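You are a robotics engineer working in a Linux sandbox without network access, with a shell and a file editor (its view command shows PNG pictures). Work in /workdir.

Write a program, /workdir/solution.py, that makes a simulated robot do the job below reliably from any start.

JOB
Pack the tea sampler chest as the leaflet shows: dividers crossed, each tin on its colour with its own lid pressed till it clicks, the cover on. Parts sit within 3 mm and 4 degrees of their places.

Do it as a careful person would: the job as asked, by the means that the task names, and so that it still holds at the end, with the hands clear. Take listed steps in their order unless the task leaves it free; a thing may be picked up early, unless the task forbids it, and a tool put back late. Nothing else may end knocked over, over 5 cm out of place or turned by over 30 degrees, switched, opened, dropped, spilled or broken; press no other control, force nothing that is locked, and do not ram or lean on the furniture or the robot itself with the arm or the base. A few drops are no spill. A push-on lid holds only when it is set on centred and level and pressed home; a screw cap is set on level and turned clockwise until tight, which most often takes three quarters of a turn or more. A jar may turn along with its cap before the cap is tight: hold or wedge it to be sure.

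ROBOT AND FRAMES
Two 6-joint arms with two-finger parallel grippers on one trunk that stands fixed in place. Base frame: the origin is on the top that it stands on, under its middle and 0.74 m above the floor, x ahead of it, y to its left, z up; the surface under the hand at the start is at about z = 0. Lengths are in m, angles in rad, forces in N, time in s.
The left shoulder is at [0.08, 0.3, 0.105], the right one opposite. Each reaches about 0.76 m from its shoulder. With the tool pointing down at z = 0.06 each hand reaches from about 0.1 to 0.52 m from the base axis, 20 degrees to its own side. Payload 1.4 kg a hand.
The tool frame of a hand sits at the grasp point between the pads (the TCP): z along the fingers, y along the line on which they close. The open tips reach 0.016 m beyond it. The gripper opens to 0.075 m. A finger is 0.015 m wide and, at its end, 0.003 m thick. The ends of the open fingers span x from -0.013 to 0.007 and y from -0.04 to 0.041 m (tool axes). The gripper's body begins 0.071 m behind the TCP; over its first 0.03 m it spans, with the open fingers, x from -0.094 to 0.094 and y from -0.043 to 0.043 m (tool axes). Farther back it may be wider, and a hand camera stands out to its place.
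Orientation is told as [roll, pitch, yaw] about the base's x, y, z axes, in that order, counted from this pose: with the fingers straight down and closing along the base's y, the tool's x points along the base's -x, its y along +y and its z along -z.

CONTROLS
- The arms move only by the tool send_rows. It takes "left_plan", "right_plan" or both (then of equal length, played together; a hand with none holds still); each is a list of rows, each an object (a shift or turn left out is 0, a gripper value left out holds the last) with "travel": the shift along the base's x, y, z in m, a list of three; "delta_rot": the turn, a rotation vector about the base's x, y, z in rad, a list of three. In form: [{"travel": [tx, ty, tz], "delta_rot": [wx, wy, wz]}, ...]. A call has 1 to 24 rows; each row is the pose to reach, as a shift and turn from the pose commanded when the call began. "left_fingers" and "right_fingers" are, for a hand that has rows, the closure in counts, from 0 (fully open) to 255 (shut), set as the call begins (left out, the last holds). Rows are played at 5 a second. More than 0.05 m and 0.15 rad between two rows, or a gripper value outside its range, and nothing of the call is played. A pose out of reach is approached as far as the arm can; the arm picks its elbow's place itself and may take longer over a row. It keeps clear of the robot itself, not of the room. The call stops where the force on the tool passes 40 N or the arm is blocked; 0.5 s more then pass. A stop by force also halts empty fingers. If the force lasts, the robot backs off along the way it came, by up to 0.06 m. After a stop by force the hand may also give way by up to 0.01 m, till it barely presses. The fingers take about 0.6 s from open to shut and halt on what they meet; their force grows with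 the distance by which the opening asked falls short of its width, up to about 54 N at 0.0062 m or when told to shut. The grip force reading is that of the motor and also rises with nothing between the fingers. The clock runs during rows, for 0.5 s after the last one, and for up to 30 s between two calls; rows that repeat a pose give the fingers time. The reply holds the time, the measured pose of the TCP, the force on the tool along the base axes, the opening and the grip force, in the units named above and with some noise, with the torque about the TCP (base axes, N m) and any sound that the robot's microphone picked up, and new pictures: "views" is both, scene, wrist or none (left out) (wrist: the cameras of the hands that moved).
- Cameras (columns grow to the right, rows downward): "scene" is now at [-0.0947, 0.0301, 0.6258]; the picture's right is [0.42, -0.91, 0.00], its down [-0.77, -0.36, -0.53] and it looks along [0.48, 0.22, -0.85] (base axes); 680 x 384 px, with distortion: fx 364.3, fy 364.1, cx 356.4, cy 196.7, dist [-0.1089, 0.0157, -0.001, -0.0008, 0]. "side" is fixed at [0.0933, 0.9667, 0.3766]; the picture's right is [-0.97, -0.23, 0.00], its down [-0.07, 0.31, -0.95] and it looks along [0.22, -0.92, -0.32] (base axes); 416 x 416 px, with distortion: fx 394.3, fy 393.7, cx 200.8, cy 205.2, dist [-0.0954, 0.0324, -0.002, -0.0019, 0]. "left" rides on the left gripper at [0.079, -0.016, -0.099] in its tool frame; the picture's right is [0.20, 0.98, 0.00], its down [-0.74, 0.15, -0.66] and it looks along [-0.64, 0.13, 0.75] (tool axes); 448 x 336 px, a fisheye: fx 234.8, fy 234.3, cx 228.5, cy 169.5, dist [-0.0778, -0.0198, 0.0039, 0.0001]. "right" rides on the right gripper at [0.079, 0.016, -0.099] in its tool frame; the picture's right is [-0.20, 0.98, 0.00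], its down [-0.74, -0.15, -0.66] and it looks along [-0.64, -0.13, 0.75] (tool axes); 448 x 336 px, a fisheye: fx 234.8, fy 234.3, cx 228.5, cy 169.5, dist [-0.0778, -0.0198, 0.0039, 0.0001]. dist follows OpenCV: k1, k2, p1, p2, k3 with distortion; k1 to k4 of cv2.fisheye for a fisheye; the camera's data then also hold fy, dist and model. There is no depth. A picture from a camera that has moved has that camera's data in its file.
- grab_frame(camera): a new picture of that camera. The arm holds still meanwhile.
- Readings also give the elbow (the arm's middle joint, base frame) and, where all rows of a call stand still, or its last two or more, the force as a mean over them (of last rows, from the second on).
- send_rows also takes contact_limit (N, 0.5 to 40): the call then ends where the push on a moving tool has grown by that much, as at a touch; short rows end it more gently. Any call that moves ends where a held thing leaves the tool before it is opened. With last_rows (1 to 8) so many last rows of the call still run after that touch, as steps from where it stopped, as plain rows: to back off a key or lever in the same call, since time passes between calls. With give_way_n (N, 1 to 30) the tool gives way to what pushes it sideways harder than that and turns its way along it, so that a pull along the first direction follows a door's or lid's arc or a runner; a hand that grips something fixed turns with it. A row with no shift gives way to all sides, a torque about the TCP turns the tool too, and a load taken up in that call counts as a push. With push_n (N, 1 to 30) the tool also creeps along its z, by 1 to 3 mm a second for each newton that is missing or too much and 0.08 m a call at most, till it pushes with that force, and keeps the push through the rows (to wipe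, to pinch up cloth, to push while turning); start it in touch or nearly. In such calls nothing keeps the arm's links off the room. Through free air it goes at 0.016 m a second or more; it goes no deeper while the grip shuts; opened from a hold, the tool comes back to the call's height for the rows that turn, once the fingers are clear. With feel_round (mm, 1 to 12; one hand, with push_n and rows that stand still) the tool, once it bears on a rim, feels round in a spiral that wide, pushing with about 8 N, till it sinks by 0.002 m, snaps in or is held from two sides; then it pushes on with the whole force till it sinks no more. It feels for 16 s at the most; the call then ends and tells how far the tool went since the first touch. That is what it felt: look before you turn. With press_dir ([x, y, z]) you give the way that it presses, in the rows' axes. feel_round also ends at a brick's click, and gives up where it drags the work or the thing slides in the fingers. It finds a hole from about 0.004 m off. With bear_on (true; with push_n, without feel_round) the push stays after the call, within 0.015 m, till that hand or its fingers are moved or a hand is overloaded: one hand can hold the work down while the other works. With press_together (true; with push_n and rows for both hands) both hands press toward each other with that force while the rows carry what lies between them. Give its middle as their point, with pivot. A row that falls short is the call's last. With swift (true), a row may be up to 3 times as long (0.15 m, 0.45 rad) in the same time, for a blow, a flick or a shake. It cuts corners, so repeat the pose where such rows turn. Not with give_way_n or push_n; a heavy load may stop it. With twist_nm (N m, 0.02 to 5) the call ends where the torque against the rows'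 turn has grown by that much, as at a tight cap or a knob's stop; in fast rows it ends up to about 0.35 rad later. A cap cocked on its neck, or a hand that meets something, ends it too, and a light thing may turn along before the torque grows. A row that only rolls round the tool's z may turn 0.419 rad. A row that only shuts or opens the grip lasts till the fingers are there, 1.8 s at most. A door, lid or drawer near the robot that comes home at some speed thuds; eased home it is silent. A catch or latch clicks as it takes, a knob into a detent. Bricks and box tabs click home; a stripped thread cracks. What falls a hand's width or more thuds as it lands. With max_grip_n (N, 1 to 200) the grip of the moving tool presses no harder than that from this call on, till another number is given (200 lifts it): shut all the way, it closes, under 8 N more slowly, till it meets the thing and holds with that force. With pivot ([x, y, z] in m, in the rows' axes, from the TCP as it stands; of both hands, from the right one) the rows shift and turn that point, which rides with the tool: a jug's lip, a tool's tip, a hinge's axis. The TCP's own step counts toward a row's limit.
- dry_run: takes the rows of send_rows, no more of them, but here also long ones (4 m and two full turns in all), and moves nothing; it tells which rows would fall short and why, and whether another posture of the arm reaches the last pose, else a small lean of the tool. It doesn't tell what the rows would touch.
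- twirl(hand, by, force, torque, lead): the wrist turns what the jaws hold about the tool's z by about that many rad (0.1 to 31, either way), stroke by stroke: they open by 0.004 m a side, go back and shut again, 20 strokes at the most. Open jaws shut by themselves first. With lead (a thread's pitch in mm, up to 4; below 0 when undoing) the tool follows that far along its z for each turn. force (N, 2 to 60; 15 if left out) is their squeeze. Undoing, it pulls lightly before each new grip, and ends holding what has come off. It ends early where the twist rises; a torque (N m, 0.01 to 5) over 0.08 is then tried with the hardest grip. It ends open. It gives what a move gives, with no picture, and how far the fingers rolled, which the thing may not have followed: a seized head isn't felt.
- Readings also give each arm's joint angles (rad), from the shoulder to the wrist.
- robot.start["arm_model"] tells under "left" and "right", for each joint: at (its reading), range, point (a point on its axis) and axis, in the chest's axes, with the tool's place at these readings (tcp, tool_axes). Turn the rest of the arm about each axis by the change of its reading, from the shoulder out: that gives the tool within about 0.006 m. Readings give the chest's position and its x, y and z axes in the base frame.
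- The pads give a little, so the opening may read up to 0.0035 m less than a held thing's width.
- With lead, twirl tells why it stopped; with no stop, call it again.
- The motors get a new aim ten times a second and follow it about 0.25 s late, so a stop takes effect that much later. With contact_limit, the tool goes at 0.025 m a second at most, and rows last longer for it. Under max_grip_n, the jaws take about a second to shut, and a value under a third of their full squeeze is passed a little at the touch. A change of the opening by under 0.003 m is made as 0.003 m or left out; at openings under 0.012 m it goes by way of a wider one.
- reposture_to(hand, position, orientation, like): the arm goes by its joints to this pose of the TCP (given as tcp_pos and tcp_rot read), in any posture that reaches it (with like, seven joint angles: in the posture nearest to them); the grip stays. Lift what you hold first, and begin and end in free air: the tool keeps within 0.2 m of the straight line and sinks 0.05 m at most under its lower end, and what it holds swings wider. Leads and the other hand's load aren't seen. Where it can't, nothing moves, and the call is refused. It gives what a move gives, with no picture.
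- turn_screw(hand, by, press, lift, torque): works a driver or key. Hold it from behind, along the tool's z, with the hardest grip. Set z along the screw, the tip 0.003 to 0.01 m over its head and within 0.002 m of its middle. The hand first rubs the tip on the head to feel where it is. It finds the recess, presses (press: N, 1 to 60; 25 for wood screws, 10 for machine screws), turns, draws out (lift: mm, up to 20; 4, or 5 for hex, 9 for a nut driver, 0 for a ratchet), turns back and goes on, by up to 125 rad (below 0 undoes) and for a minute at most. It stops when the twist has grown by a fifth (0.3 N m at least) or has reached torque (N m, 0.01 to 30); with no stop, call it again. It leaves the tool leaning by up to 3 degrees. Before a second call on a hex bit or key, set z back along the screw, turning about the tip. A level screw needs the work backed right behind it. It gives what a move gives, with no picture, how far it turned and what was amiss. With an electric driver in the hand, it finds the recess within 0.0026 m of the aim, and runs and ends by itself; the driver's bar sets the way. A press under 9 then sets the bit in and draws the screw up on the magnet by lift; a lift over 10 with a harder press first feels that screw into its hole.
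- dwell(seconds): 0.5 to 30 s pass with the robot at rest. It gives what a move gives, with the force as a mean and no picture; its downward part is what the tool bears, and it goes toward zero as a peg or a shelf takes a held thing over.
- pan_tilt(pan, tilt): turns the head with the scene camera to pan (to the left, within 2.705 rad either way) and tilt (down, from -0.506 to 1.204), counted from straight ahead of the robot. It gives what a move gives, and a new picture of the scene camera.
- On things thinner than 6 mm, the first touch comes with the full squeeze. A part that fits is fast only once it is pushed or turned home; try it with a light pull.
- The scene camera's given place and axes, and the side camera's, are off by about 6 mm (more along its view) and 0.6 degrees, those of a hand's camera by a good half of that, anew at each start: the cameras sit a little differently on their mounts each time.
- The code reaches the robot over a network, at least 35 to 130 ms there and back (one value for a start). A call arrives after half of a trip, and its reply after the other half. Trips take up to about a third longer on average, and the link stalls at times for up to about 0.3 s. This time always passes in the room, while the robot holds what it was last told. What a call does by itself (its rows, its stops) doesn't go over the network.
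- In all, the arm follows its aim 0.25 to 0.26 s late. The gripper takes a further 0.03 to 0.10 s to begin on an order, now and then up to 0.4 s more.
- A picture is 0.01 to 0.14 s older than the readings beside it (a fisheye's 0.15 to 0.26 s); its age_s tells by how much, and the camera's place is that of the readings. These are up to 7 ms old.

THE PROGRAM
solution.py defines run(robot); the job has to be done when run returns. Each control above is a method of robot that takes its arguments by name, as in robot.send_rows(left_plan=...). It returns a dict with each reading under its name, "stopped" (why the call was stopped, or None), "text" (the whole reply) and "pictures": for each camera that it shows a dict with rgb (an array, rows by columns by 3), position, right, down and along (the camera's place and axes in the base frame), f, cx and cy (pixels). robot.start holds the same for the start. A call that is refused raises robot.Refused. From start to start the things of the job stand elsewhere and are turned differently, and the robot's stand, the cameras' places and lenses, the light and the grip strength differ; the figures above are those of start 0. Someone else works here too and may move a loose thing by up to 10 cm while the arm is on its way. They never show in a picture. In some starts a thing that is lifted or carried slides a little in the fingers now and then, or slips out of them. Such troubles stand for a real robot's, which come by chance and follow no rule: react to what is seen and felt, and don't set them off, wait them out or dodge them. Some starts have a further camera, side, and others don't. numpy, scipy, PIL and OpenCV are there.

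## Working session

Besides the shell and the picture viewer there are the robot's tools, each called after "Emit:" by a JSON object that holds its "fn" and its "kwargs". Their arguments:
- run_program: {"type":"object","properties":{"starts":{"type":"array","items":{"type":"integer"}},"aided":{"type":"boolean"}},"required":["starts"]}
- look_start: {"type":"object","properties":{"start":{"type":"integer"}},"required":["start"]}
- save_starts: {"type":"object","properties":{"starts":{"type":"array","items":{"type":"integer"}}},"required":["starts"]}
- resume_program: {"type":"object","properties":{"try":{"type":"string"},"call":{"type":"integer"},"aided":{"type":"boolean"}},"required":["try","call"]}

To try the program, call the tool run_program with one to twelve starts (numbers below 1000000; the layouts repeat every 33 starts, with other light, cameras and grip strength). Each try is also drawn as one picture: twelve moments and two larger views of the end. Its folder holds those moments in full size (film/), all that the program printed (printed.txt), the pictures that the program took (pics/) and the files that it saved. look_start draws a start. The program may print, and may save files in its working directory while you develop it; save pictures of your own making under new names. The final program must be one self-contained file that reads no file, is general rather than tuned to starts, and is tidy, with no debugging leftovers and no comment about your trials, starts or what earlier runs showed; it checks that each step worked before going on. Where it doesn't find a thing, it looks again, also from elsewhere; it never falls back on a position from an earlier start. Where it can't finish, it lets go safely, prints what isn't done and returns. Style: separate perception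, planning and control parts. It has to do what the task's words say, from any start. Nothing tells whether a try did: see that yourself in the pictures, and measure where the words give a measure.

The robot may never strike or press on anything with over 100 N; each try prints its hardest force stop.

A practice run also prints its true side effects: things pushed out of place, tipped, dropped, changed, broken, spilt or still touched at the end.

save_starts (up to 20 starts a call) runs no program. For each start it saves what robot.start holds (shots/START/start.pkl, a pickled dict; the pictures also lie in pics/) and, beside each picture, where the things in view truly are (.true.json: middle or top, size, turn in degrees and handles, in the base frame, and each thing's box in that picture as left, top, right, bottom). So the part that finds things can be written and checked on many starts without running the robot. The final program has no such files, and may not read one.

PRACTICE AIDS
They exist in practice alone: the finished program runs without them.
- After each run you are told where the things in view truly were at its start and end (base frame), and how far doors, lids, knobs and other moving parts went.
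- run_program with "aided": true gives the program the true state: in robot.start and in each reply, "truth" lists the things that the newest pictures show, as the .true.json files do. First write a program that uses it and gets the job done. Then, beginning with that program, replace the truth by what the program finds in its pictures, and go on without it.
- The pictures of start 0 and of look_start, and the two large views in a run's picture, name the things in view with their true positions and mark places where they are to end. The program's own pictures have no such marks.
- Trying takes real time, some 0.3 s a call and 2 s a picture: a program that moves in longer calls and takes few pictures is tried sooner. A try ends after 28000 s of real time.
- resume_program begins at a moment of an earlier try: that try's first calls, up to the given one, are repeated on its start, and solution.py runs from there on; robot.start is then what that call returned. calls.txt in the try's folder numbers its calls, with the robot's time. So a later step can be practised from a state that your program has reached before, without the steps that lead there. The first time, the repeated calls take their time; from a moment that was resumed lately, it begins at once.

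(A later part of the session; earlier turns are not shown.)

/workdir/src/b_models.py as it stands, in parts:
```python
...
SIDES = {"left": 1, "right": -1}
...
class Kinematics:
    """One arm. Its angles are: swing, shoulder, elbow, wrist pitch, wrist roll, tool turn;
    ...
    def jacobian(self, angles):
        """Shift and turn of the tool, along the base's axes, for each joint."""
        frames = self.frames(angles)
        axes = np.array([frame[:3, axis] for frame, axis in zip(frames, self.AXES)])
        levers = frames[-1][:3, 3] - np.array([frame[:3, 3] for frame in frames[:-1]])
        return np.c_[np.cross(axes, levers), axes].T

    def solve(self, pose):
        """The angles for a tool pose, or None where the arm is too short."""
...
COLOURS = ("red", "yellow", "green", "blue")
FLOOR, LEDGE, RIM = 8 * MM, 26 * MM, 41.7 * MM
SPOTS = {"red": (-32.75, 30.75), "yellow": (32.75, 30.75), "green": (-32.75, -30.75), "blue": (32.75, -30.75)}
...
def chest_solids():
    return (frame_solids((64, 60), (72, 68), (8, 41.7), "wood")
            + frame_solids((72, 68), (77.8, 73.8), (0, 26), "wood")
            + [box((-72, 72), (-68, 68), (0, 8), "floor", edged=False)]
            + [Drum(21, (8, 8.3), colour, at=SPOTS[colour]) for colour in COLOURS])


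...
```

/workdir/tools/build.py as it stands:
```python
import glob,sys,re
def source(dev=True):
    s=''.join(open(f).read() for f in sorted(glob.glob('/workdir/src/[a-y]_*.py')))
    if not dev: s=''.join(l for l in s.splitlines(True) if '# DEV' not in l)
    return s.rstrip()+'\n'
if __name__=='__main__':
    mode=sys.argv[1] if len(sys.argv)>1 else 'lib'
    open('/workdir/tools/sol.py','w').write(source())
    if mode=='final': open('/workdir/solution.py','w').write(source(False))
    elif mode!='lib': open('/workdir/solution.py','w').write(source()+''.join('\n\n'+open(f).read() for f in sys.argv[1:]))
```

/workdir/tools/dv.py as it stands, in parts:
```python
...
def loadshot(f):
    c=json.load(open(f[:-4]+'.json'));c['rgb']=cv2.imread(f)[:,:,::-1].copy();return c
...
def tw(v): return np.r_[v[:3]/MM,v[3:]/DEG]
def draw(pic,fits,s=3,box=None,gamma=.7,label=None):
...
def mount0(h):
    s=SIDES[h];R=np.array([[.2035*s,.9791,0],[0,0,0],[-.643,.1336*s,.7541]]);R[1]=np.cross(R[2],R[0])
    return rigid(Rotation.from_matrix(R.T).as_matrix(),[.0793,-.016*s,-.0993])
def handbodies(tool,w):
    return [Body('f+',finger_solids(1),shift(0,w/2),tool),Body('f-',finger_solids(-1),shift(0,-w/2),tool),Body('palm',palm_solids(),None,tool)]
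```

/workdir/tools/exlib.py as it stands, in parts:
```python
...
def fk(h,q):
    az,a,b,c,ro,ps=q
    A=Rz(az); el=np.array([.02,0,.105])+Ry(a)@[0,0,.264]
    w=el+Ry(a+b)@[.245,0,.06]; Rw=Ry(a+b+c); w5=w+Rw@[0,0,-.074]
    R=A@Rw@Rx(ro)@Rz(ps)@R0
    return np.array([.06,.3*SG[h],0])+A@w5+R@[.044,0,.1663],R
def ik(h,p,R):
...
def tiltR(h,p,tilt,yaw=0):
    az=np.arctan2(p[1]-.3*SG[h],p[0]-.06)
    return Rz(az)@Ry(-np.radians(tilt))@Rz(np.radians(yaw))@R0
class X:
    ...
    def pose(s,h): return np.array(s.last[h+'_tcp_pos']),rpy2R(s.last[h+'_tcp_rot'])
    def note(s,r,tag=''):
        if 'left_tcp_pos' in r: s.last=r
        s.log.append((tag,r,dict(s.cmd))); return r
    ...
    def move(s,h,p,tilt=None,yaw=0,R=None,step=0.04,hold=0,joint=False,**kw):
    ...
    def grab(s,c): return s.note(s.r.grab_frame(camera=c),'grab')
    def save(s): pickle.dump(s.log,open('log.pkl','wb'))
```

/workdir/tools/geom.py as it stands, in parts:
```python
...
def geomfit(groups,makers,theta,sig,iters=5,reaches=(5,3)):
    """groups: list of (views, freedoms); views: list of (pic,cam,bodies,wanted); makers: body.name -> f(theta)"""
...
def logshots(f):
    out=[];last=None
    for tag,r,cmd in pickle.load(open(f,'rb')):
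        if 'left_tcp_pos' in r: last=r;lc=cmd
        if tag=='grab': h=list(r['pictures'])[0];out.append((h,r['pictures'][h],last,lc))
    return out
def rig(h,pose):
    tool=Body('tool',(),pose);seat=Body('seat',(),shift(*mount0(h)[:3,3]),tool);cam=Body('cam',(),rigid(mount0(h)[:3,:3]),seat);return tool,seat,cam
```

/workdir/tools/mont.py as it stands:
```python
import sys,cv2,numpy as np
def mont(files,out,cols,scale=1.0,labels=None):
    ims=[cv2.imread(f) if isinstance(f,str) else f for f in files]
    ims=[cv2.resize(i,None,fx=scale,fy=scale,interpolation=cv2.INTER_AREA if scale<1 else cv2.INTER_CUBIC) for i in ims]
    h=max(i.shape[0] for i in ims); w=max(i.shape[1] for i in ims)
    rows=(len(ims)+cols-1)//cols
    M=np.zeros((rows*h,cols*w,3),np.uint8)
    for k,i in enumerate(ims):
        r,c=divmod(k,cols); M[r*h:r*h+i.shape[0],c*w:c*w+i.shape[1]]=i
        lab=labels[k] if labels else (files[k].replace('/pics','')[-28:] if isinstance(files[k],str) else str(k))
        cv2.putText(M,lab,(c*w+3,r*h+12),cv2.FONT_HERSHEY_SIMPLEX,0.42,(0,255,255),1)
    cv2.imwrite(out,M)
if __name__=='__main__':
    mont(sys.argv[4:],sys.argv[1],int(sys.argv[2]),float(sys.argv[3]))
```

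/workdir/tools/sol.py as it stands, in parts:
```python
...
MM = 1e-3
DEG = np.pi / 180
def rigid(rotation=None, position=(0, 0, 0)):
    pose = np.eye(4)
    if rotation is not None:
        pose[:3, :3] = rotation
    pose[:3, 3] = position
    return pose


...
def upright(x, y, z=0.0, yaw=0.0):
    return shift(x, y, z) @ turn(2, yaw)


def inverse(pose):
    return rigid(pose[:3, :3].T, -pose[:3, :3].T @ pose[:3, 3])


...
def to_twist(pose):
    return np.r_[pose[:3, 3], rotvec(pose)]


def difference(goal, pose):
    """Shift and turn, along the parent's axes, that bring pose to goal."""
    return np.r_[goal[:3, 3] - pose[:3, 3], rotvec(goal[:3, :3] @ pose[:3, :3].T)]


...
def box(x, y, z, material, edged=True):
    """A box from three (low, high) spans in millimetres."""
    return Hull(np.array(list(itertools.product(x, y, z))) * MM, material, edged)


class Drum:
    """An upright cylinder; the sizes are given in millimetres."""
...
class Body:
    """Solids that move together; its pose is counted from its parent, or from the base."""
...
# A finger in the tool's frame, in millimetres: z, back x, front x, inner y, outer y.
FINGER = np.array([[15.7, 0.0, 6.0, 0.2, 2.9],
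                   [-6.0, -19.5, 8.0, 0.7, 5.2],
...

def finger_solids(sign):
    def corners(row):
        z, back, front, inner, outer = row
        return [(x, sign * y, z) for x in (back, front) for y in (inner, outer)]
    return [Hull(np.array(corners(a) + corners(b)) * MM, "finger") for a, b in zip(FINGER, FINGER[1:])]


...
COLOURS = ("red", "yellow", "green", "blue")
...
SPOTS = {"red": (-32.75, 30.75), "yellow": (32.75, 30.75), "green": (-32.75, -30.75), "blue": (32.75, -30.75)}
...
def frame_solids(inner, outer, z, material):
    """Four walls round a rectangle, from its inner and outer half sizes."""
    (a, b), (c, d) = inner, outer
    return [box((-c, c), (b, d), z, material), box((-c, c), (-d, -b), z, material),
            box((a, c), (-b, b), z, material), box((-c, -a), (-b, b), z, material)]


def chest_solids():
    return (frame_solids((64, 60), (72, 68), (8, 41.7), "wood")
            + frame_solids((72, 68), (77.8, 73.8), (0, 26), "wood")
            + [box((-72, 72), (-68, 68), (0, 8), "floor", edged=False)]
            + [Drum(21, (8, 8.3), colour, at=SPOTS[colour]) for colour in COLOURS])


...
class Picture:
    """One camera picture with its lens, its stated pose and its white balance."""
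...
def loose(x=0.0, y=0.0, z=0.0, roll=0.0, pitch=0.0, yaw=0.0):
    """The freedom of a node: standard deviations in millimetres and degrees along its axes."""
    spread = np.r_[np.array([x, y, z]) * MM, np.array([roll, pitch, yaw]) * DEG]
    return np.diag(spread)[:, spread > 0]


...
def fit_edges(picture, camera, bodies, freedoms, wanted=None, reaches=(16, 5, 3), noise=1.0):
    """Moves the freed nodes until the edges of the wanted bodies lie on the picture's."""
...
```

```bash
cd /workdir; python3 - <<'E'
import re
s=open('src/b_models.py').read()
a=s.index('FINGER = np.array');b=s.index('def finger_solids')
s=s[:a]+'''FINGER = np.array([[15.5, -4.0, 7.0, 0.07, 3.5],
                   [-0.4, -18.0, 5.4, 0.13, 5.2],
                   [-48.6, -64.0, 6.9, 3.7, 23.1],
                   [-71.0, -70.0, 6.9, 3.7, 23.2]])


'''+s[b:]
open('src/b_models.py','w').write(s)
E
cat > tmp/t3.py <<'E'
import sys; sys.path.insert(0,'tools')
from geom import *
import sol
S=logshots('runs/006_start16/log.pkl')
MOUNT={}
for h,i in (('right',0),('left',-1)):
    tool,seat,cam=rig(h,np.eye(4));B=handbodies(tool,.075);fit_edges(Picture(S[i][1]),cam,B,{seat:loose(3,3,3,.35,.35,.35)});MOUNT[h]=seat.pose;print(tw(to_twist(seat.pose)))
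groups=[];ims=[];rec=[]
for k,(h,shot,r,cmd) in enumerate(S[6:-6]):
    pic=Picture(shot);tool,seat,cam=rig(h,pic.pose@inverse(mount0(h)));read=tool.pose;seat.pose=MOUNT[h]
    ch=Body('chest',chest_solids(),upright(.293,-.011,0,-173*DEG));B=handbodies(tool,.075)+[ch]
    t=time.time();f=fit_edges(pic,cam,B,{tool:loose(6,6,6,2.5,2.5,2.5)},[ch],(25,8,3,3))
    if k%8==0: print(k,h,f.found[ch],f.expected[ch],tw(difference(tool.pose,read)),tw(np.sqrt(np.diag(f.covariance[tool]))),time.time()-t)
    if k in (0,20,45,50): ims.append(draw(pic,f,3,'auto'))
    groups.append([[(pic,cam,B,[ch])],{tool:loose(6,6,6,2.5,2.5,2.5)}]);rec.append((h,read,tool,r,cmd))
def mk(t):
    i,rim,o,rimo,l,lz,bz,r,sx,sy=t
    return (frame_solids((64+i,60+i),(72+o,68+o),(8,rim),'wood')+frame_solids((72+o,68+o),(78+l,74+l),(bz,lz),'wood')+[box((-72,72),(-68,68),(bz,8),'floor',False)]
      +[Drum(r,(8,8.3),c,at=np.sign(SPOTS[c])*[sx,sy]) for c in COLOURS])
geomfit(groups,{'chest':mk},[0,41.7,0,0,-.2,26,0,21,32.75,30.75],[1,1,1,1,1,1,1,1,.01,1],6)
pickle.dump([(h,read,tool.pose,r,cmd) for h,read,tool,r,cmd in rec],open('tmp/kin.pkl','wb'))
mont(ims,'tmp/m.png',2)
E
python3 tmp/t3.py
```

```text
[ 77.33  17.07 -97.92   0.19  -0.02  -0.26]
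[  80.55  -14.72 -102.62   -0.21    0.08    0.01]
0 left 581 600 [ 6.12  1.03 -1.77  1.33 -1.56 -1.24] [0.32 0.36 0.16 0.21 0.2  0.09] 0.1055912971496582
8 left 577 595 [ 3.58 -0.41 -1.68  1.51 -1.91 -1.75] [0.34 0.38 0.17 0.22 0.21 0.09] 0.10060954093933105
16 left 623 659 [ 0.67 -1.55 -1.44  1.67 -1.49 -2.17] [0.46 0.52 0.25 0.23 0.21 0.09] 0.11696195602416992
24 left 545 601 [ 3.99  0.46 -2.49  1.29 -1.78 -0.92] [0.37 0.52 0.23 0.23 0.19 0.09] 0.1092064380645752
32 right 568 600 [-4.87  2.63 -1.95  2.51  0.16  0.45] [0.32 0.35 0.16 0.2  0.2  0.08] 0.09307169914245605
40 right 536 605 [-4.36  4.18  2.81  2.17 -0.96  1.62] [0.38 0.46 0.2  0.23 0.19 0.1 ] 0.09479522705078125
48 right 568 639 [-2.9   3.61  1.89  2.45 -0.39  0.88] [0.13 0.33 0.18 0.22 0.1  0.09] 0.10359716415405273
0 31571 mad 0.153 [ 0.15 41.44  0.1   0.    0.09 28.42  1.22 21.02 32.75 30.8 ]
1 31634 mad 0.115 [ 0.15 41.46  0.06  0.    0.06 28.94  1.22 21.02 32.75 30.8 ]
2 31397 mad 0.110 [ 0.16 41.47  0.04  0.    0.05 29.01  1.02 21.02 32.75 30.8 ]
3 31308 mad 0.107 [ 0.16 41.48  0.03  0.    0.05 29.04  0.97 21.02 32.75 30.8 ]
4 30952 mad 0.104 [ 0.16 41.49  0.01  0.    0.04 29.06  0.93 21.02 32.75 30.8 ]
5 30906 mad 0.102 [ 0.15 41.5  -0.    0.    0.04 29.07  0.91 21.02 32.75 30.8 ]
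sd [0.03 0.03 0.03 1.   0.03 0.06 0.19 0.01 0.01 0.01]
```

View /workdir/tmp/m.png

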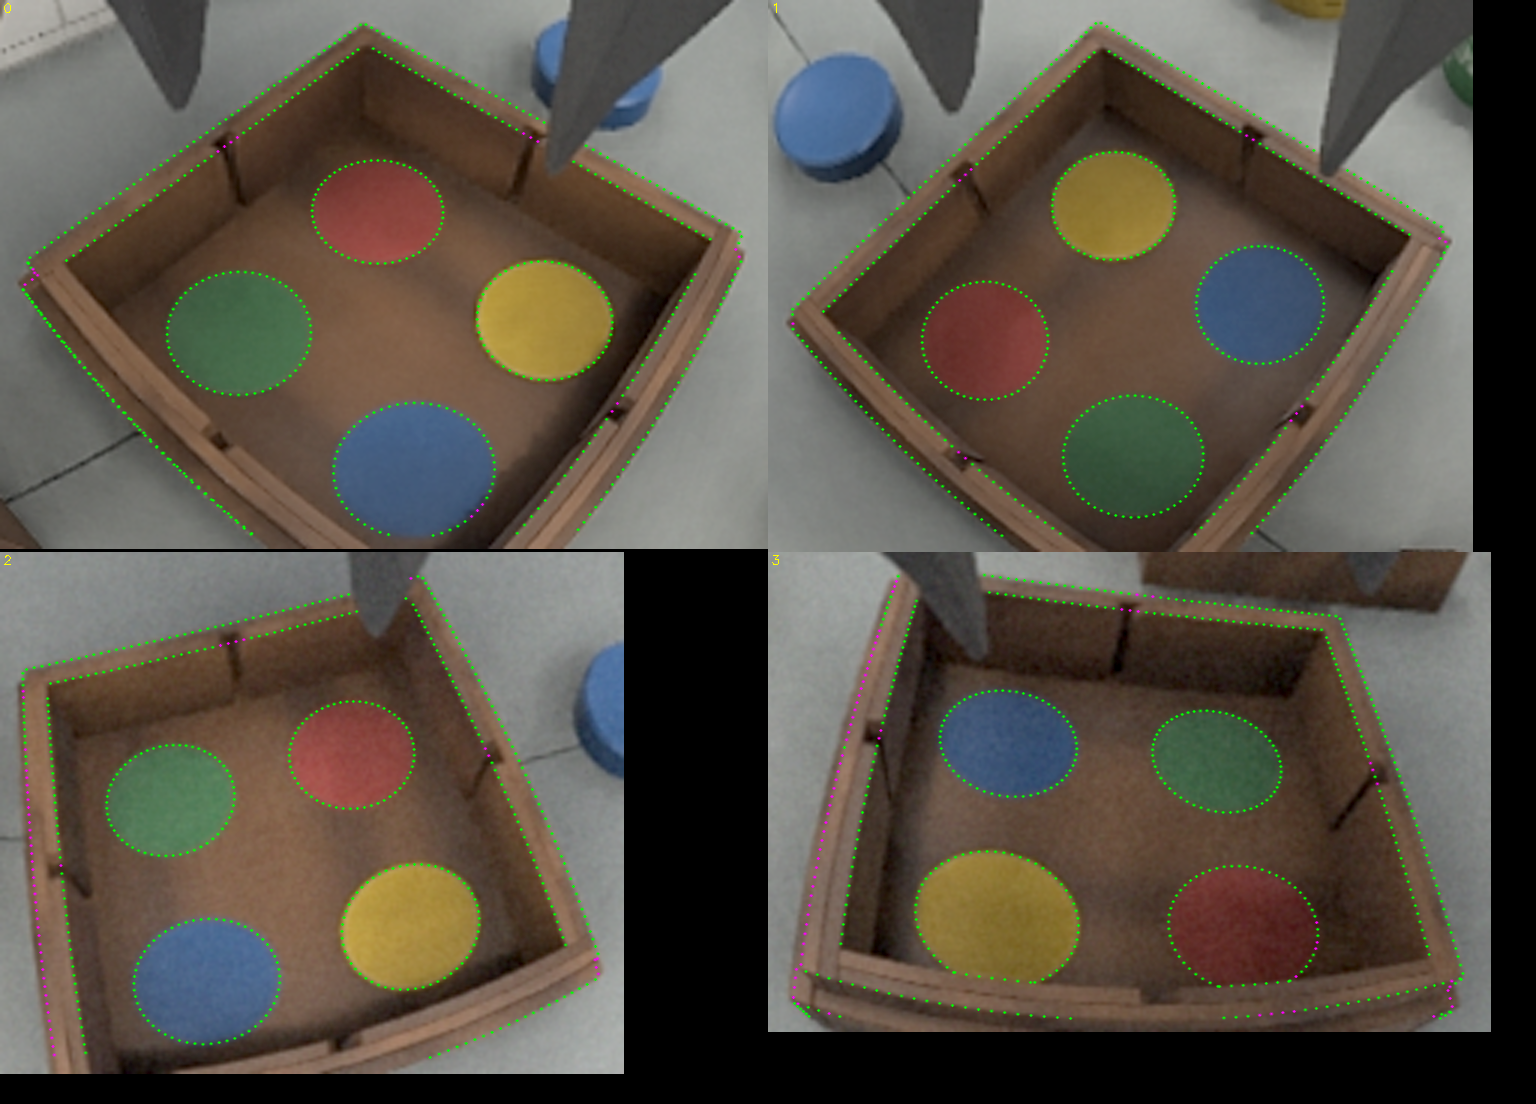

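```bash
cd /workdir; python3 - <<'E'
s=open('src/b_models.py').read()
s=s.replace('frame_solids((64, 60), (72, 68), (8, 41.7), "wood")','frame_solids((64.1, 60.1), (72, 68), (8, 41.5), "wood")').replace('(77.8, 73.8), (0, 26)','(78, 74), (0.8, 29)').replace('box((-72, 72), (-68, 68), (0, 8), "floor"','box((-72, 72), (-68, 68), (0.8, 8), "floor"').replace('8 * MM, 26 * MM, 41.7 * MM','8 * MM, 29.5 * MM, 42 * MM')
open('src/b_models.py','w').write(s)
E
cat > tmp/t4.py <<'E'
import sys; sys.path.insert(0,'tools')
from dv import *
np.set_printoptions(precision=1)
D=pickle.load(open('tmp/kin.pkl','rb'))
for hh in SIDES:
    K=Kinematics(hh);X=[d for d in D if d[0]==hh]
    for k,(h,read,true,r,cmd) in enumerate(X[:12]):
        q=K.solve(read);qc=K.solve(rigid(cmd[h][1],cmd[h][0]))
        print(h,k//2,'+-'[k%2],'true-read',(K.solve(true)-q)*1e3,'read-cmd',(q-qc)*1e3,tw(difference(true,read)))
    A=[];b=[]
    for k,(h,read,true,r,cmd) in enumerate(X):
        q=K.solve(read);qc=K.solve(rigid(cmd[h][1],cmd[h][0]));J=K.jacobian(q)
        p=read[:3,3]-[.293,-.011,0];G=np.array([[1,0,0,0,0,0],[0,1,0,0,0,0],[0,0,1,0,0,0],[-p[1],p[0],0,0,0,1]]).T
        A.append(np.c_[J,G,J*np.clip((q-qc)/.004,-1,1)]);b.append(difference(true,read))
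    Wt=np.array([1/MM]*3+[1/(.25*DEG)]*3)
    for n,pri in ((6,[.05]*6),(10,[.05]*6+[.003]*3+[.01]),(16,[.05]*6+[.003]*3+[.01]+[.01]*6)):
        M=np.vstack([a[:,:n]*Wt[:,None] for a in A]+[np.diag(1/np.array(pri))]);y=np.concatenate([v*Wt for v in b]+[np.zeros(n)])
        x=np.linalg.lstsq(M,y,rcond=None)[0];res=np.array([tw(v-a[:,:n]@x) for a,v in zip(A,b)]);print(x*1e3,'res',res[12:].std(0).round(2).tolist())
E
python3 tmp/t4.py
```

```text
left 0 + true-read [ -2.3  14.5 -15.3   3.3  31.3 -25.5] read-cmd [ 2.   5.5 -4.9  8.1 -7.3  8.1] [ 6.   1.2 -1.5  1.4 -1.5 -1.3]
left 0 - true-read [-20.1  14.1 -14.    3.1  32.5 -23.1] read-cmd [-7.2  5.6 -3.9  7.2 -6.1  4.9] [ 0.3 -2.9 -1.7  1.4 -1.5 -2.2]
left 1 + true-read [-14.1  25.3 -14.1   2.5  32.8 -24.6] read-cmd [-5.9 10.4  3.1  2.7 -4.4  5.4] [ 2.4 -1.5 -5.8  1.9 -1.2 -1.9]
left 1 - true-read [-13.9  -0.  -10.    0.5  31.2 -25.1] read-cmd [ -4.2 -14.2   5.1  -3.3  -3.1   4.6] [ 2.  -1.2  2.6  0.8 -1.9 -1.9]
left 2 + true-read [-13.9  14.7  -9.1   3.6  32.4 -24.6] read-cmd [-2.8 -9.4 17.4  0.1 -3.1  5. ] [ 1.6 -0.4 -3.1  1.7 -1.3 -1.9]
left 2 - true-read [-14.2  11.4 -14.1   1.7  33.1 -24.5] read-cmd [ -2.5  -8.2 -18.6   0.   -3.6   4.7] [ 2.5 -1.7 -0.6  1.3 -1.7 -1.8]
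left 3 + true-read [-13.   11.   -9.6   3.9  31.5 -25.1] read-cmd [-2.8 -6.  -8.6  6.3 -3.2  4.4] [ 1.8 -0.3 -1.6  1.5 -1.4 -1.8]
left 3 - true-read [-12.2  12.3 -11.9   0.4  32.8 -24.9] read-cmd [ -4.5  -5.9   0.6 -13.   -2.8   5. ] [ 3.  -1.1 -1.5  1.3 -1.7 -1.7]
left 4 + true-read [-12.8  10.8  -9.6  -0.1  38.6 -25.6] read-cmd [-3.  -6.2  0.5  2.2  4.5  4.8] [ 3.4 -0.3 -1.4  1.6 -1.9 -1.8]
left 4 - true-read [ -9.8  11.4 -10.3   0.4  22.8 -26.9] read-cmd [-5.5 -6.3  0.7  1.8 -3.1  5.6] [ 2.3 -1.2 -1.6  1.  -1.2 -1.9]
left 5 + true-read [-12.9  12.2 -13.5   2.5  32.2 -17.8] read-cmd [-2.9 -6.4  4.6 -4.1 -4.2 10.3] [ 2.4 -1.4 -1.1  1.3 -1.5 -1.4]
left 5 - true-read [-11.1  11.5 -10.2   0.5  30.4 -30.7] read-cmd [-4.  -5.7  3.1 -4.8 -3.4 -4.3] [ 3.  -0.6 -1.6  1.3 -1.5 -2.1]
[-12.   11.2  -9.4   1.2  31.7 -25. ] res [1.34, 1.32, 0.93, 0.23, 0.25, 0.79]
[ -9.    1.4  13.  -11.1  30.3 -32.7   0.4  -2.6   2.1   4.9] res [1.11, 1.22, 0.93, 0.24, 0.24, 0.79]
[ -5.8   5.8   5.7  -8.1  30.8 -38.5  -0.4  -2.2   1.8   6.8   4.8   2.1   2.8   2.4   2.1   7.7] res [0.75, 0.84, 0.95, 0.17, 0.21, 0.32]
right 0 + true-read [ 10.4 -34.7  43.2 -49.   33.7   3.1] read-cmd [ 8.7  8.1 -9.8  3.5 -3.9  0.5] [-6.4  7.   1.6  3.  -0.   1.1]
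right 0 - true-read [ -8.  -35.2  48.2 -52.9  31.8   3.1] read-cmd [ 4.6  6.2 -5.6  1.9 -3.9 -5.4] [-0.9  2.3  0.5  2.9 -0.1  0.1]
right 1 + true-read [  2.6 -28.4  47.6 -52.1  31.    1.2] read-cmd [ 1.7 18.7 -0.5 -0.6 -3.3 -3. ] [-4.   4.7 -1.8  2.6  0.1  0.5]
right 1 - true-read [  3.1 -41.1  49.1 -51.7  31.7   2. ] read-cmd [  0.6 -10.1  -3.5   1.4  -3.   -0.8] [-4.5  4.5  2.4  3.1 -0.2  0.7]
right 2 + true-read [ -0.2 -36.6  58.3 -53.   32.5   2.2] read-cmd [ 3.6 -4.4  4.5  2.9 -3.4 -0.9] [-4.9  2.3 -1.7  2.5  0.3  0.5]
right 2 - true-read [  2.1 -35.   41.9 -49.8  31.9   2.7] read-cmd [  1.5  -2.8 -11.2   1.4  -2.7  -1.2] [-3.4  5.3  2.1  3.  -0.2  0.7]
right 3 + true-read [  3.8 -36.4  48.7 -49.5  30.8   1.7] read-cmd [-0.2 -3.   0.4  9.9 -1.8 -0.2] [-4.9  4.3  0.7  2.7 -0.   0.6]
right 3 - true-read [  2.1 -33.7  44.9 -50.5  31.1   1.3] read-cmd [  1.9  -3.6   5.6 -11.9  -2.9  -0.9] [-3.7  4.8  0.9  2.8 -0.1  0.6]
right 4 + true-read [  1.2 -35.7  48.7 -55.5  39.1   2.5] read-cmd [ 2.1 -2.5  2.7 -0.1  4.3  0. ] [-4.2  5.6  0.6  3.3  0.1  0.6]
right 4 - true-read [  2.8 -35.7  48.3 -51.8  28.7   1.8] read-cmd [ 0.6 -2.9  3.   1.4 -8.9  1.9] [-3.9  4.3  0.5  2.7 -0.2  0.6]
right 5 + true-read [  1.6 -33.9  45.  -49.8  32.1   5.5] read-cmd [ 1.3 -3.2  4.   1.8 -4.9 12.9] [-3.7  4.5  0.7  2.8 -0.1  0.8]
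right 5 - true-read [ -0.1 -35.3  46.1 -49.7  31.7  -3.1] read-cmd [ 3.6 -2.3  3.7  0.9 -3.4 -3.3] [-3.6  4.1  1.   2.9 -0.   0.2]
[  1.9 -32.6  43.3 -47.4  32.1   3.4] res [1.24, 1.58, 1.57, 0.39, 0.4, 0.87]
[ -3.9  -9.3  19.9 -47.4  34.9  18.9  -5.5  -2.9   2.2 -10.2] res [1.32, 1.51, 1.17, 0.36, 0.37, 0.87]
[ -4.2  -3.2   6.4 -40.2  35.   16.9  -6.2  -4.2   0.9  -9.3   4.3   2.6   2.9   3.1   2.9  11.1] res [0.7, 1.0, 0.94, 0.27, 0.34, 0.5]
```

```bash
cd /workdir; cat tools/exlib.py > solution.py; cat >> solution.py <<'E'
def run(robot):
    x=X(robot);h='left'
    x.grab(h)
    def goq(q,**k): 
        p,Q=fk(h,q); return x.move(h,p,R=Q,**k)
    p=np.array([0.31,0.03,0.09]); x.move(h,p+[0,0,.04],10)
    q=ik(h,p,tiltR(h,p,10,0))
    sg=np.array([1,1,-1,1,1,-1.])
    goq(q-sg*.08);goq(q);x.grab(h)
    x.note(robot.dwell(seconds=1));x.grab(h)
    x.note(robot.dwell(seconds=8));x.grab(h)
    for k in [1,2,3,2,1,0,-1,-2,-3,-4,-5,-6,-7,-6,-5,-4,-3,-2,-1,0,1,2,3]:
        goq(q+sg*k*.006);x.grab(h)
    for rep in range(4):
        goq(q+np.random.default_rng(rep).choice([-1,1],6)*.06)
        p0,Ra=x.cmd[h]
        P=[fk(h,q+sg*a) for a in [0,.03,.03,-.024,-.024,.018,.018,-.013,-.013,.009,.009,-.005,-.005,0]]
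        rows=[{'travel':list(map(float,a-p0)),'delta_rot':list(map(float,Rot.from_matrix(b@Ra.T).as_rotvec()))} for a,b in P]
        r=robot.send_rows(left_plan=rows);x.cmd[h]=P[-1];x.note(r,'move');x.grab(h)
    for k in range(1,6):
        x.move(h,p-[0,0,.005*k]);x.grab(h)
    x.save()
E
cat > tmp/t5.py <<'E'
import sys; sys.path.insert(0,'tools')
from geom import *
np.set_printoptions(precision=1)
S=logshots(sys.argv[1]+'/log.pkl');h='left';K=Kinematics(h)
tool,seat,cam=rig(h,np.eye(4));B=handbodies(tool,.075);fit_edges(Picture(S[0][1]),cam,B,{seat:loose(3,3,3,.35,.35,.35)});M=seat.pose
q0=None
for k,(h,shot,r,cmd) in enumerate(S[1:]):
    pic=Picture(shot);tool,seat,cam=rig(h,pic.pose@inverse(mount0(h)));read=tool.pose;seat.pose=M
    ch=Body('chest',chest_solids(),upright(*eval(sys.argv[2])));B=handbodies(tool,.075)+[ch]
    f=fit_edges(pic,cam,B,{tool:loose(6,6,6,2.5,2.5,2.5)},[ch],(25,8,3,3))
    q=K.solve(read);qc=K.solve(rigid(cmd[h][1],cmd[h][0]));qt=K.solve(tool.pose)
    if q0 is None: q0=qc;o=qt-q;p0=tool.pose
    print('%2d'%k,'cmd',(qc-q0)*1e3,'read',(q-q0)*1e3,'true',(qt-o-q0)*1e3,tw(difference(tool.pose,p0))[:3])
E
```

```text
(no output)
```

Emit:
{"fn": "run_program", "kwargs": {"starts": [30], "aided": true}}

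```text
start 30: the program crashed; ended at 38 s after 60 calls; force stops 0; side effects: none; picture: runs/007_start30/film.png
truly, at the start (base frame, m): sampler chest middle [0.31, 0.046, 0.021], turned -88.0 degrees; dark divider middle [0.202, 0.259, 0.025], turned -74.0 degrees; pale divider middle [0.252, 0.273, 0.025], turned -74.0 degrees; red tea tin middle [0.425, -0.125, 0.029], turned -147.0 degrees; yellow tea tin middle [0.292, -0.315, 0.029], turned -3.0 degrees; green tea tin middle [0.505, -0.311, 0.029], turned -154.0 degrees; blue tea tin middle [0.312, -0.113, 0.029], turned -140.0 degrees; chest cover middle [0.424, 0.252, 0.035], turned -86.0 degrees; red tin lid middle [0.207, -0.21, 0.008], turned 150.0 degrees; yellow tin lid middle [0.455, 0.094, 0.008], turned 119.0 degrees; green tin lid middle [0.144, 0.083, 0.008], turned -87.0 degrees; blue tin lid middle [0.092, -0.087, 0.008], turned -158.0 degrees; divider block middle [0.227, 0.266, 0.01], turned -74.0 degrees; leaflet middle [0.637, 0.123, 0.133], turned -96.0 degrees
truly, at the end (base frame, m): sampler chest middle [0.31, 0.046, 0.021], turned -88.0 degrees; dark divider middle [0.202, 0.259, 0.025], turned -74.0 degrees; pale divider middle [0.252, 0.273, 0.025], turned -74.0 degrees; red tea tin middle [0.425, -0.125, 0.029], turned -147.0 degrees; yellow tea tin middle [0.292, -0.315, 0.029], turned -3.0 degrees; green tea tin middle [0.505, -0.311, 0.029], turned -154.0 degrees; blue tea tin middle [0.312, -0.113, 0.029], turned -140.0 degrees; chest cover middle [0.424, 0.252, 0.035], turned -86.0 degrees; red tin lid middle [0.207, -0.21, 0.008], turned 150.0 degrees; yellow tin lid middle [0.455, 0.094, 0.008], turned 119.0 degrees; green tin lid middle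 [0.144, 0.083, 0.008], turned -87.0 degrees; blue tin lid middle [0.092, -0.087, 0.008], turned -158.0 degrees; divider block middle [0.227, 0.266, 0.01], turned -74.0 degrees; leaflet middle [0.637, 0.123, 0.133], turned -96.0 degrees
4] err [ 2.7  2.5 -3.2] dq [ 6. 10. -1.  2.  6. -7.] F [0.8, -1.5, 1.2] w 0.0749 0.1  
l t22.9 [0.297  0.0185 0.093 ] err [ 2.8  2.9 -3.5] dq [ 4. 14. -6.  7. 14. -3.] F [0.2, 0.5, -0.2] w 0.0749 0.0  
l t23.7 [0.2943 0.0163 0.0936] err [ 3.6  2.7 -3.6] dq [  6.  14.  -6.   4.  11. -10.] F [0.9, -0.9, 0.6] w 0.0749 0.0  
l t24.5 [0.2916 0.0141 0.0943] err [ 3.9  3.  -3.6] dq [  7.   9.   2.  -3.  11. -10.] F [0.6, -0.6, 0.5] w 0.0749 0.1  
l t25.3 [0.2943 0.0163 0.0936] err [ 1.7  1.3 -2.8] dq [ 3.  3.  8. -9.  5. -4.] F [0.5, -1.4, -0.6] w 0.0749 0.1  
l t26.1 [0.297  0.0185 0.093 ] err [ 0.1  0.3 -2.2] dq [ 1. -0.  9. -9.  0.  1.] F [-0.8, 0.6, -0.1] w 0.0749 0.1  
l t26.9 [0.2996 0.0208 0.0924] err [-2.8 -0.4 -0.9] dq [-4. -7. 14. -8. -5.  5.] F [0.3, 0.2, -0.4] w 0.0749 0.0  
l t27.7 [0.3023 0.023  0.0918] err [-2.8 -0.3 -0.5] dq [ -2. -13.  20. -14.  -8.   4.] F [-0.2, -0.1, 0.0] w 0.0749 0.1  
l t28.5 [0.3049 0.0253 0.0912] err [-2.9 -1.   0.1] dq [ -1. -10.  14.  -9. -13.   3.] F [-0.9, 1.1, -1.1] w 0.0749 0.0  
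l t29.3 [0.3074 0.0277 0.0906] err [-1.4 -1.3  0.6] dq [ -0. -11.  12. -12. -11.   0.] F [-0.3, -0.8, -0.1] w 0.0749 0.0  
l t30.1 [0.31 0.03 0.09] err [-2.  -1.1  0.7] dq [ -3. -10.  10.  -8.  -7.   1.] F [-0.1, 0.5, -0.1] w 0.0749 0.1  
l t30.9 [0.3125 0.0324 0.0894] err [-1.9 -0.9  0.5] dq [ -0.  -9.  11.  -8. -11.  -1.] F [-1.5, 1.2, -0.4] w 0.0749 0.0  
l t31.7 [0.3151 0.0348 0.0889] err [-2.5 -1.3  1.1] dq [ -3. -16.  17. -14. -10.  -1.] F [-1.3, 0.0, -0.1] w 0.0749 0.1  
l t32.5 [0.3176 0.0372 0.0883] err [-1.7 -0.8  0.4] dq [ -2. -12.  15. -13.  -5.   0.] F [-1.5, 1.6, -1.0] w 0.0749 0.1  
l t33.4 [0.3179 0.0428 0.0544] err [ 1.2 -1.3  4.9] dq [ -6. -10.  -7.   2.  13.   6.] F [-0.4, 0.2, 0.9] w 0.0749 0.0  
l t37.7 [0.2669 0.0362 0.058 ] err [3.6 0.1 3.2] dq [  4. -18.   8. -16.  12.   8.] F [1.5, 0.3, 0.0] w 0.0749 0.1  
Traceback (most recent call last):
  File "solution.py", line 88, in run
    r=robot.send_rows(left_plan=rows);x.cmd[h]=P[-1];x.note(r,'move');x.grab(h)
Refused: row 1 steps farther than a row can; nothing moved
```

```bash
cd /workdir; cat > tmp/t5b.py <<'E'
import sys; sys.path.insert(0,'tools')
from geom import *
np.set_printoptions(precision=1)
fs=sorted(glob.glob('runs/007_start30/pics/*_left.png'))[1:];h='left';K=Kinematics(h)
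tool,seat,cam=rig(h,np.eye(4));B=handbodies(tool,.075);fit_edges(Picture(loadshot(fs[0])),cam,B,{seat:loose(3,3,3,.35,.35,.35)});M=seat.pose
ks=[0,0,0,1,2,3,2,1,0,-1,-2,-3,-4,-5,-6,-7,-6,-5,-4,-3,-2,-1,0,1,2,3]
q0=None;sg=np.array([1,1,-1,1,1,-1.])
for k,f in zip(ks,fs[1:]):
    pic=Picture(loadshot(f));tool,seat,cam=rig(h,pic.pose@inverse(mount0(h)));read=tool.pose;seat.pose=M
    ch=Body('chest',chest_solids(),upright(.31,.046,0,-88*DEG));B=handbodies(tool,.075)+[ch]
    f=fit_edges(pic,cam,B,{tool:loose(6,6,6,2.5,2.5,2.5)},[ch],(25,8,3,3))
    q=K.solve(read);qt=K.solve(tool.pose)
    if q0 is None: q0=q;o=qt-q;p0=tool.pose
    print('%3d'%(k*6),'read',(q-q0)*1e3*sg,'true-read',(qt-o-q)*1e3*sg,tw(difference(tool.pose,p0))[:3],f.found[ch])
E
python3 tmp/t5b.py
```

```text
  0 read [ 0.  0. -0.  0.  0. -0.] true-read [ 0.  0. -0.  0.  0. -0.] [0. 0. 0.] 573
  0 read [ 0.3 -0.   0.5  0.1 -0.3  0.1] true-read [10.6 15.  16.4 15.8  8.5  5.2] [ 4.5  3.4 -1. ] 558
  0 read [ 1.6  0.7  2.4 -0.  -0.5  0.9] true-read [10.5 15.1 16.8 16.3  8.5  5.1] [ 5.1  3.4 -0.7] 565
  6 read [ 3.   3.2  3.  -0.1  8.   4.1] true-read [11.1 15.  16.8 16.7  7.4  6. ] [ 6.8  4.8 -1.4] 559
 12 read [13.9 10.   7.9  6.2  8.7 14.8] true-read [10.8 15.1 16.  15.8  7.1  5.5] [ 9.8  8.  -2.7] 566
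 18 read [18.4 13.7 11.1  7.8 16.6 19.6] true-read [10.8 14.6 16.2 16.4  7.6  5.7] [12.5 10.  -2.9] 562
 12 read [18.  14.2 15.5 11.5 15.7 19.3] true-read [11.6 15.  15.  16.3  9.5  6. ] [12.6 10.2 -2.5] 563
  6 read [13.1 13.8 14.8 11.3 16.4 17.6] true-read [16.  16.1 17.8 17.   9.4  6.2] [12.8  9.8 -2.1] 561
  0 read [ 7.4 12.9 10.9  3.6 15.1 11.7] true-read [19.  16.9 20.6 17.9  9.7  9.8] [12.8  7.9 -2.3] 560
 -6 read [ 1.7  9.8 -4.5 -8.4 12.1  6.1] true-read [17.6 19.1 24.2 21.3 10.2  8.4] [ 9.7  6.4 -5.1] 577
-12 read [-2.5  6.3 -5.6 -9.2  3.2  1.9] true-read [16.6 20.8 19.6 18.2 14.   7.4] [ 7.1  4.8 -5.9] 569
-18 read [ -8.9   3.5  -5.4 -13.9  -3.   -5.6] true-read [15.9 19.  17.8 17.7 15.5  7.3] [ 4.9  1.6 -4.7] 555
-24 read [-13.3  -8.2 -18.9 -24.5  -9.  -11.2] true-read [15.3 21.3 21.7 19.  16.2  6.3] [ 2.5 -0.3 -3.8] 568
-30 read [-21.4  -8.7 -20.  -25.4  -8.3 -20.2] true-read [16.9 16.5 17.3 16.1 13.1  7.4] [-0.1 -2.1 -3.3] 570
-36 read [-26.1 -16.5 -28.  -34.7 -16.3 -19.7] true-read [15.9 18.3 18.9 16.  14.1  6. ] [-2.2 -4.7 -2.8] 570
-42 read [-29.8 -25.4 -37.9 -46.  -23.3 -25.3] true-read [14.2 17.3 18.5 16.8 14.4  5.7] [-4.8 -6.9 -1.9] 561
-36 read [-28.1 -24.9 -36.9 -45.2 -22.8 -24.6] true-read [12.5 15.9 16.4 15.1 14.   5.1] [-4.9 -6.8 -1.8] 564
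-30 read [-24.7 -24.3 -36.4 -43.1 -21.9 -23. ] true-read [ 9.  15.9 16.8 15.6 13.1  4.5] [-5.1 -6.5 -1.8] 571
-24 read [-22.8 -23.4 -32.2 -33.3 -21.2 -20.9] true-read [ 7.  15.  15.9 15.1 12.8  2.4] [-6.  -5.4 -1.1] 587
-18 read [-16.3 -24.1 -33.4 -34.  -17.3 -14.9] true-read [ 8.6 15.1 16.5 15.2 10.9  4.6] [-3.2 -3.  -1.1] 574
-12 read [ -8.6 -14.6 -20.1 -21.8 -16.   -7.8] true-read [ 9.1 14.4 15.2 14.6 10.5  4.2] [-0.4 -1.  -1.1] 575
 -6 read [ -1.6  -8.6 -13.4 -19.1  -8.9   1.4] true-read [ 8.4 14.9 16.6 16.   8.9  2.3] [ 3.1  0.6 -1.3] 558
  0 read [  1.9  -2.2  -5.5 -10.    1.4   6.1] true-read [10.3 15.8 17.2 17.1  3.8  4.9] [ 5.2  3.  -1.8] 560
  6 read [ 9.9  3.2 -1.8 -4.2  2.6 14.8] true-read [ 8.4 15.3 18.4 16.9  7.1  3.6] [ 7.6  5.3 -2.2] 581
 12 read [13.3  3.7 -0.7 -3.6 10.4 18.6] true-read [11.8 15.6 17.8 17.4  6.   6.6] [10.4  8.1 -2.4] 558
 18 read [20.8 13.6  8.4  4.4 20.5 25.5] true-read [10.5 12.4 14.  15.7  4.   4.9] [13.  10.9 -3.4] 519
```

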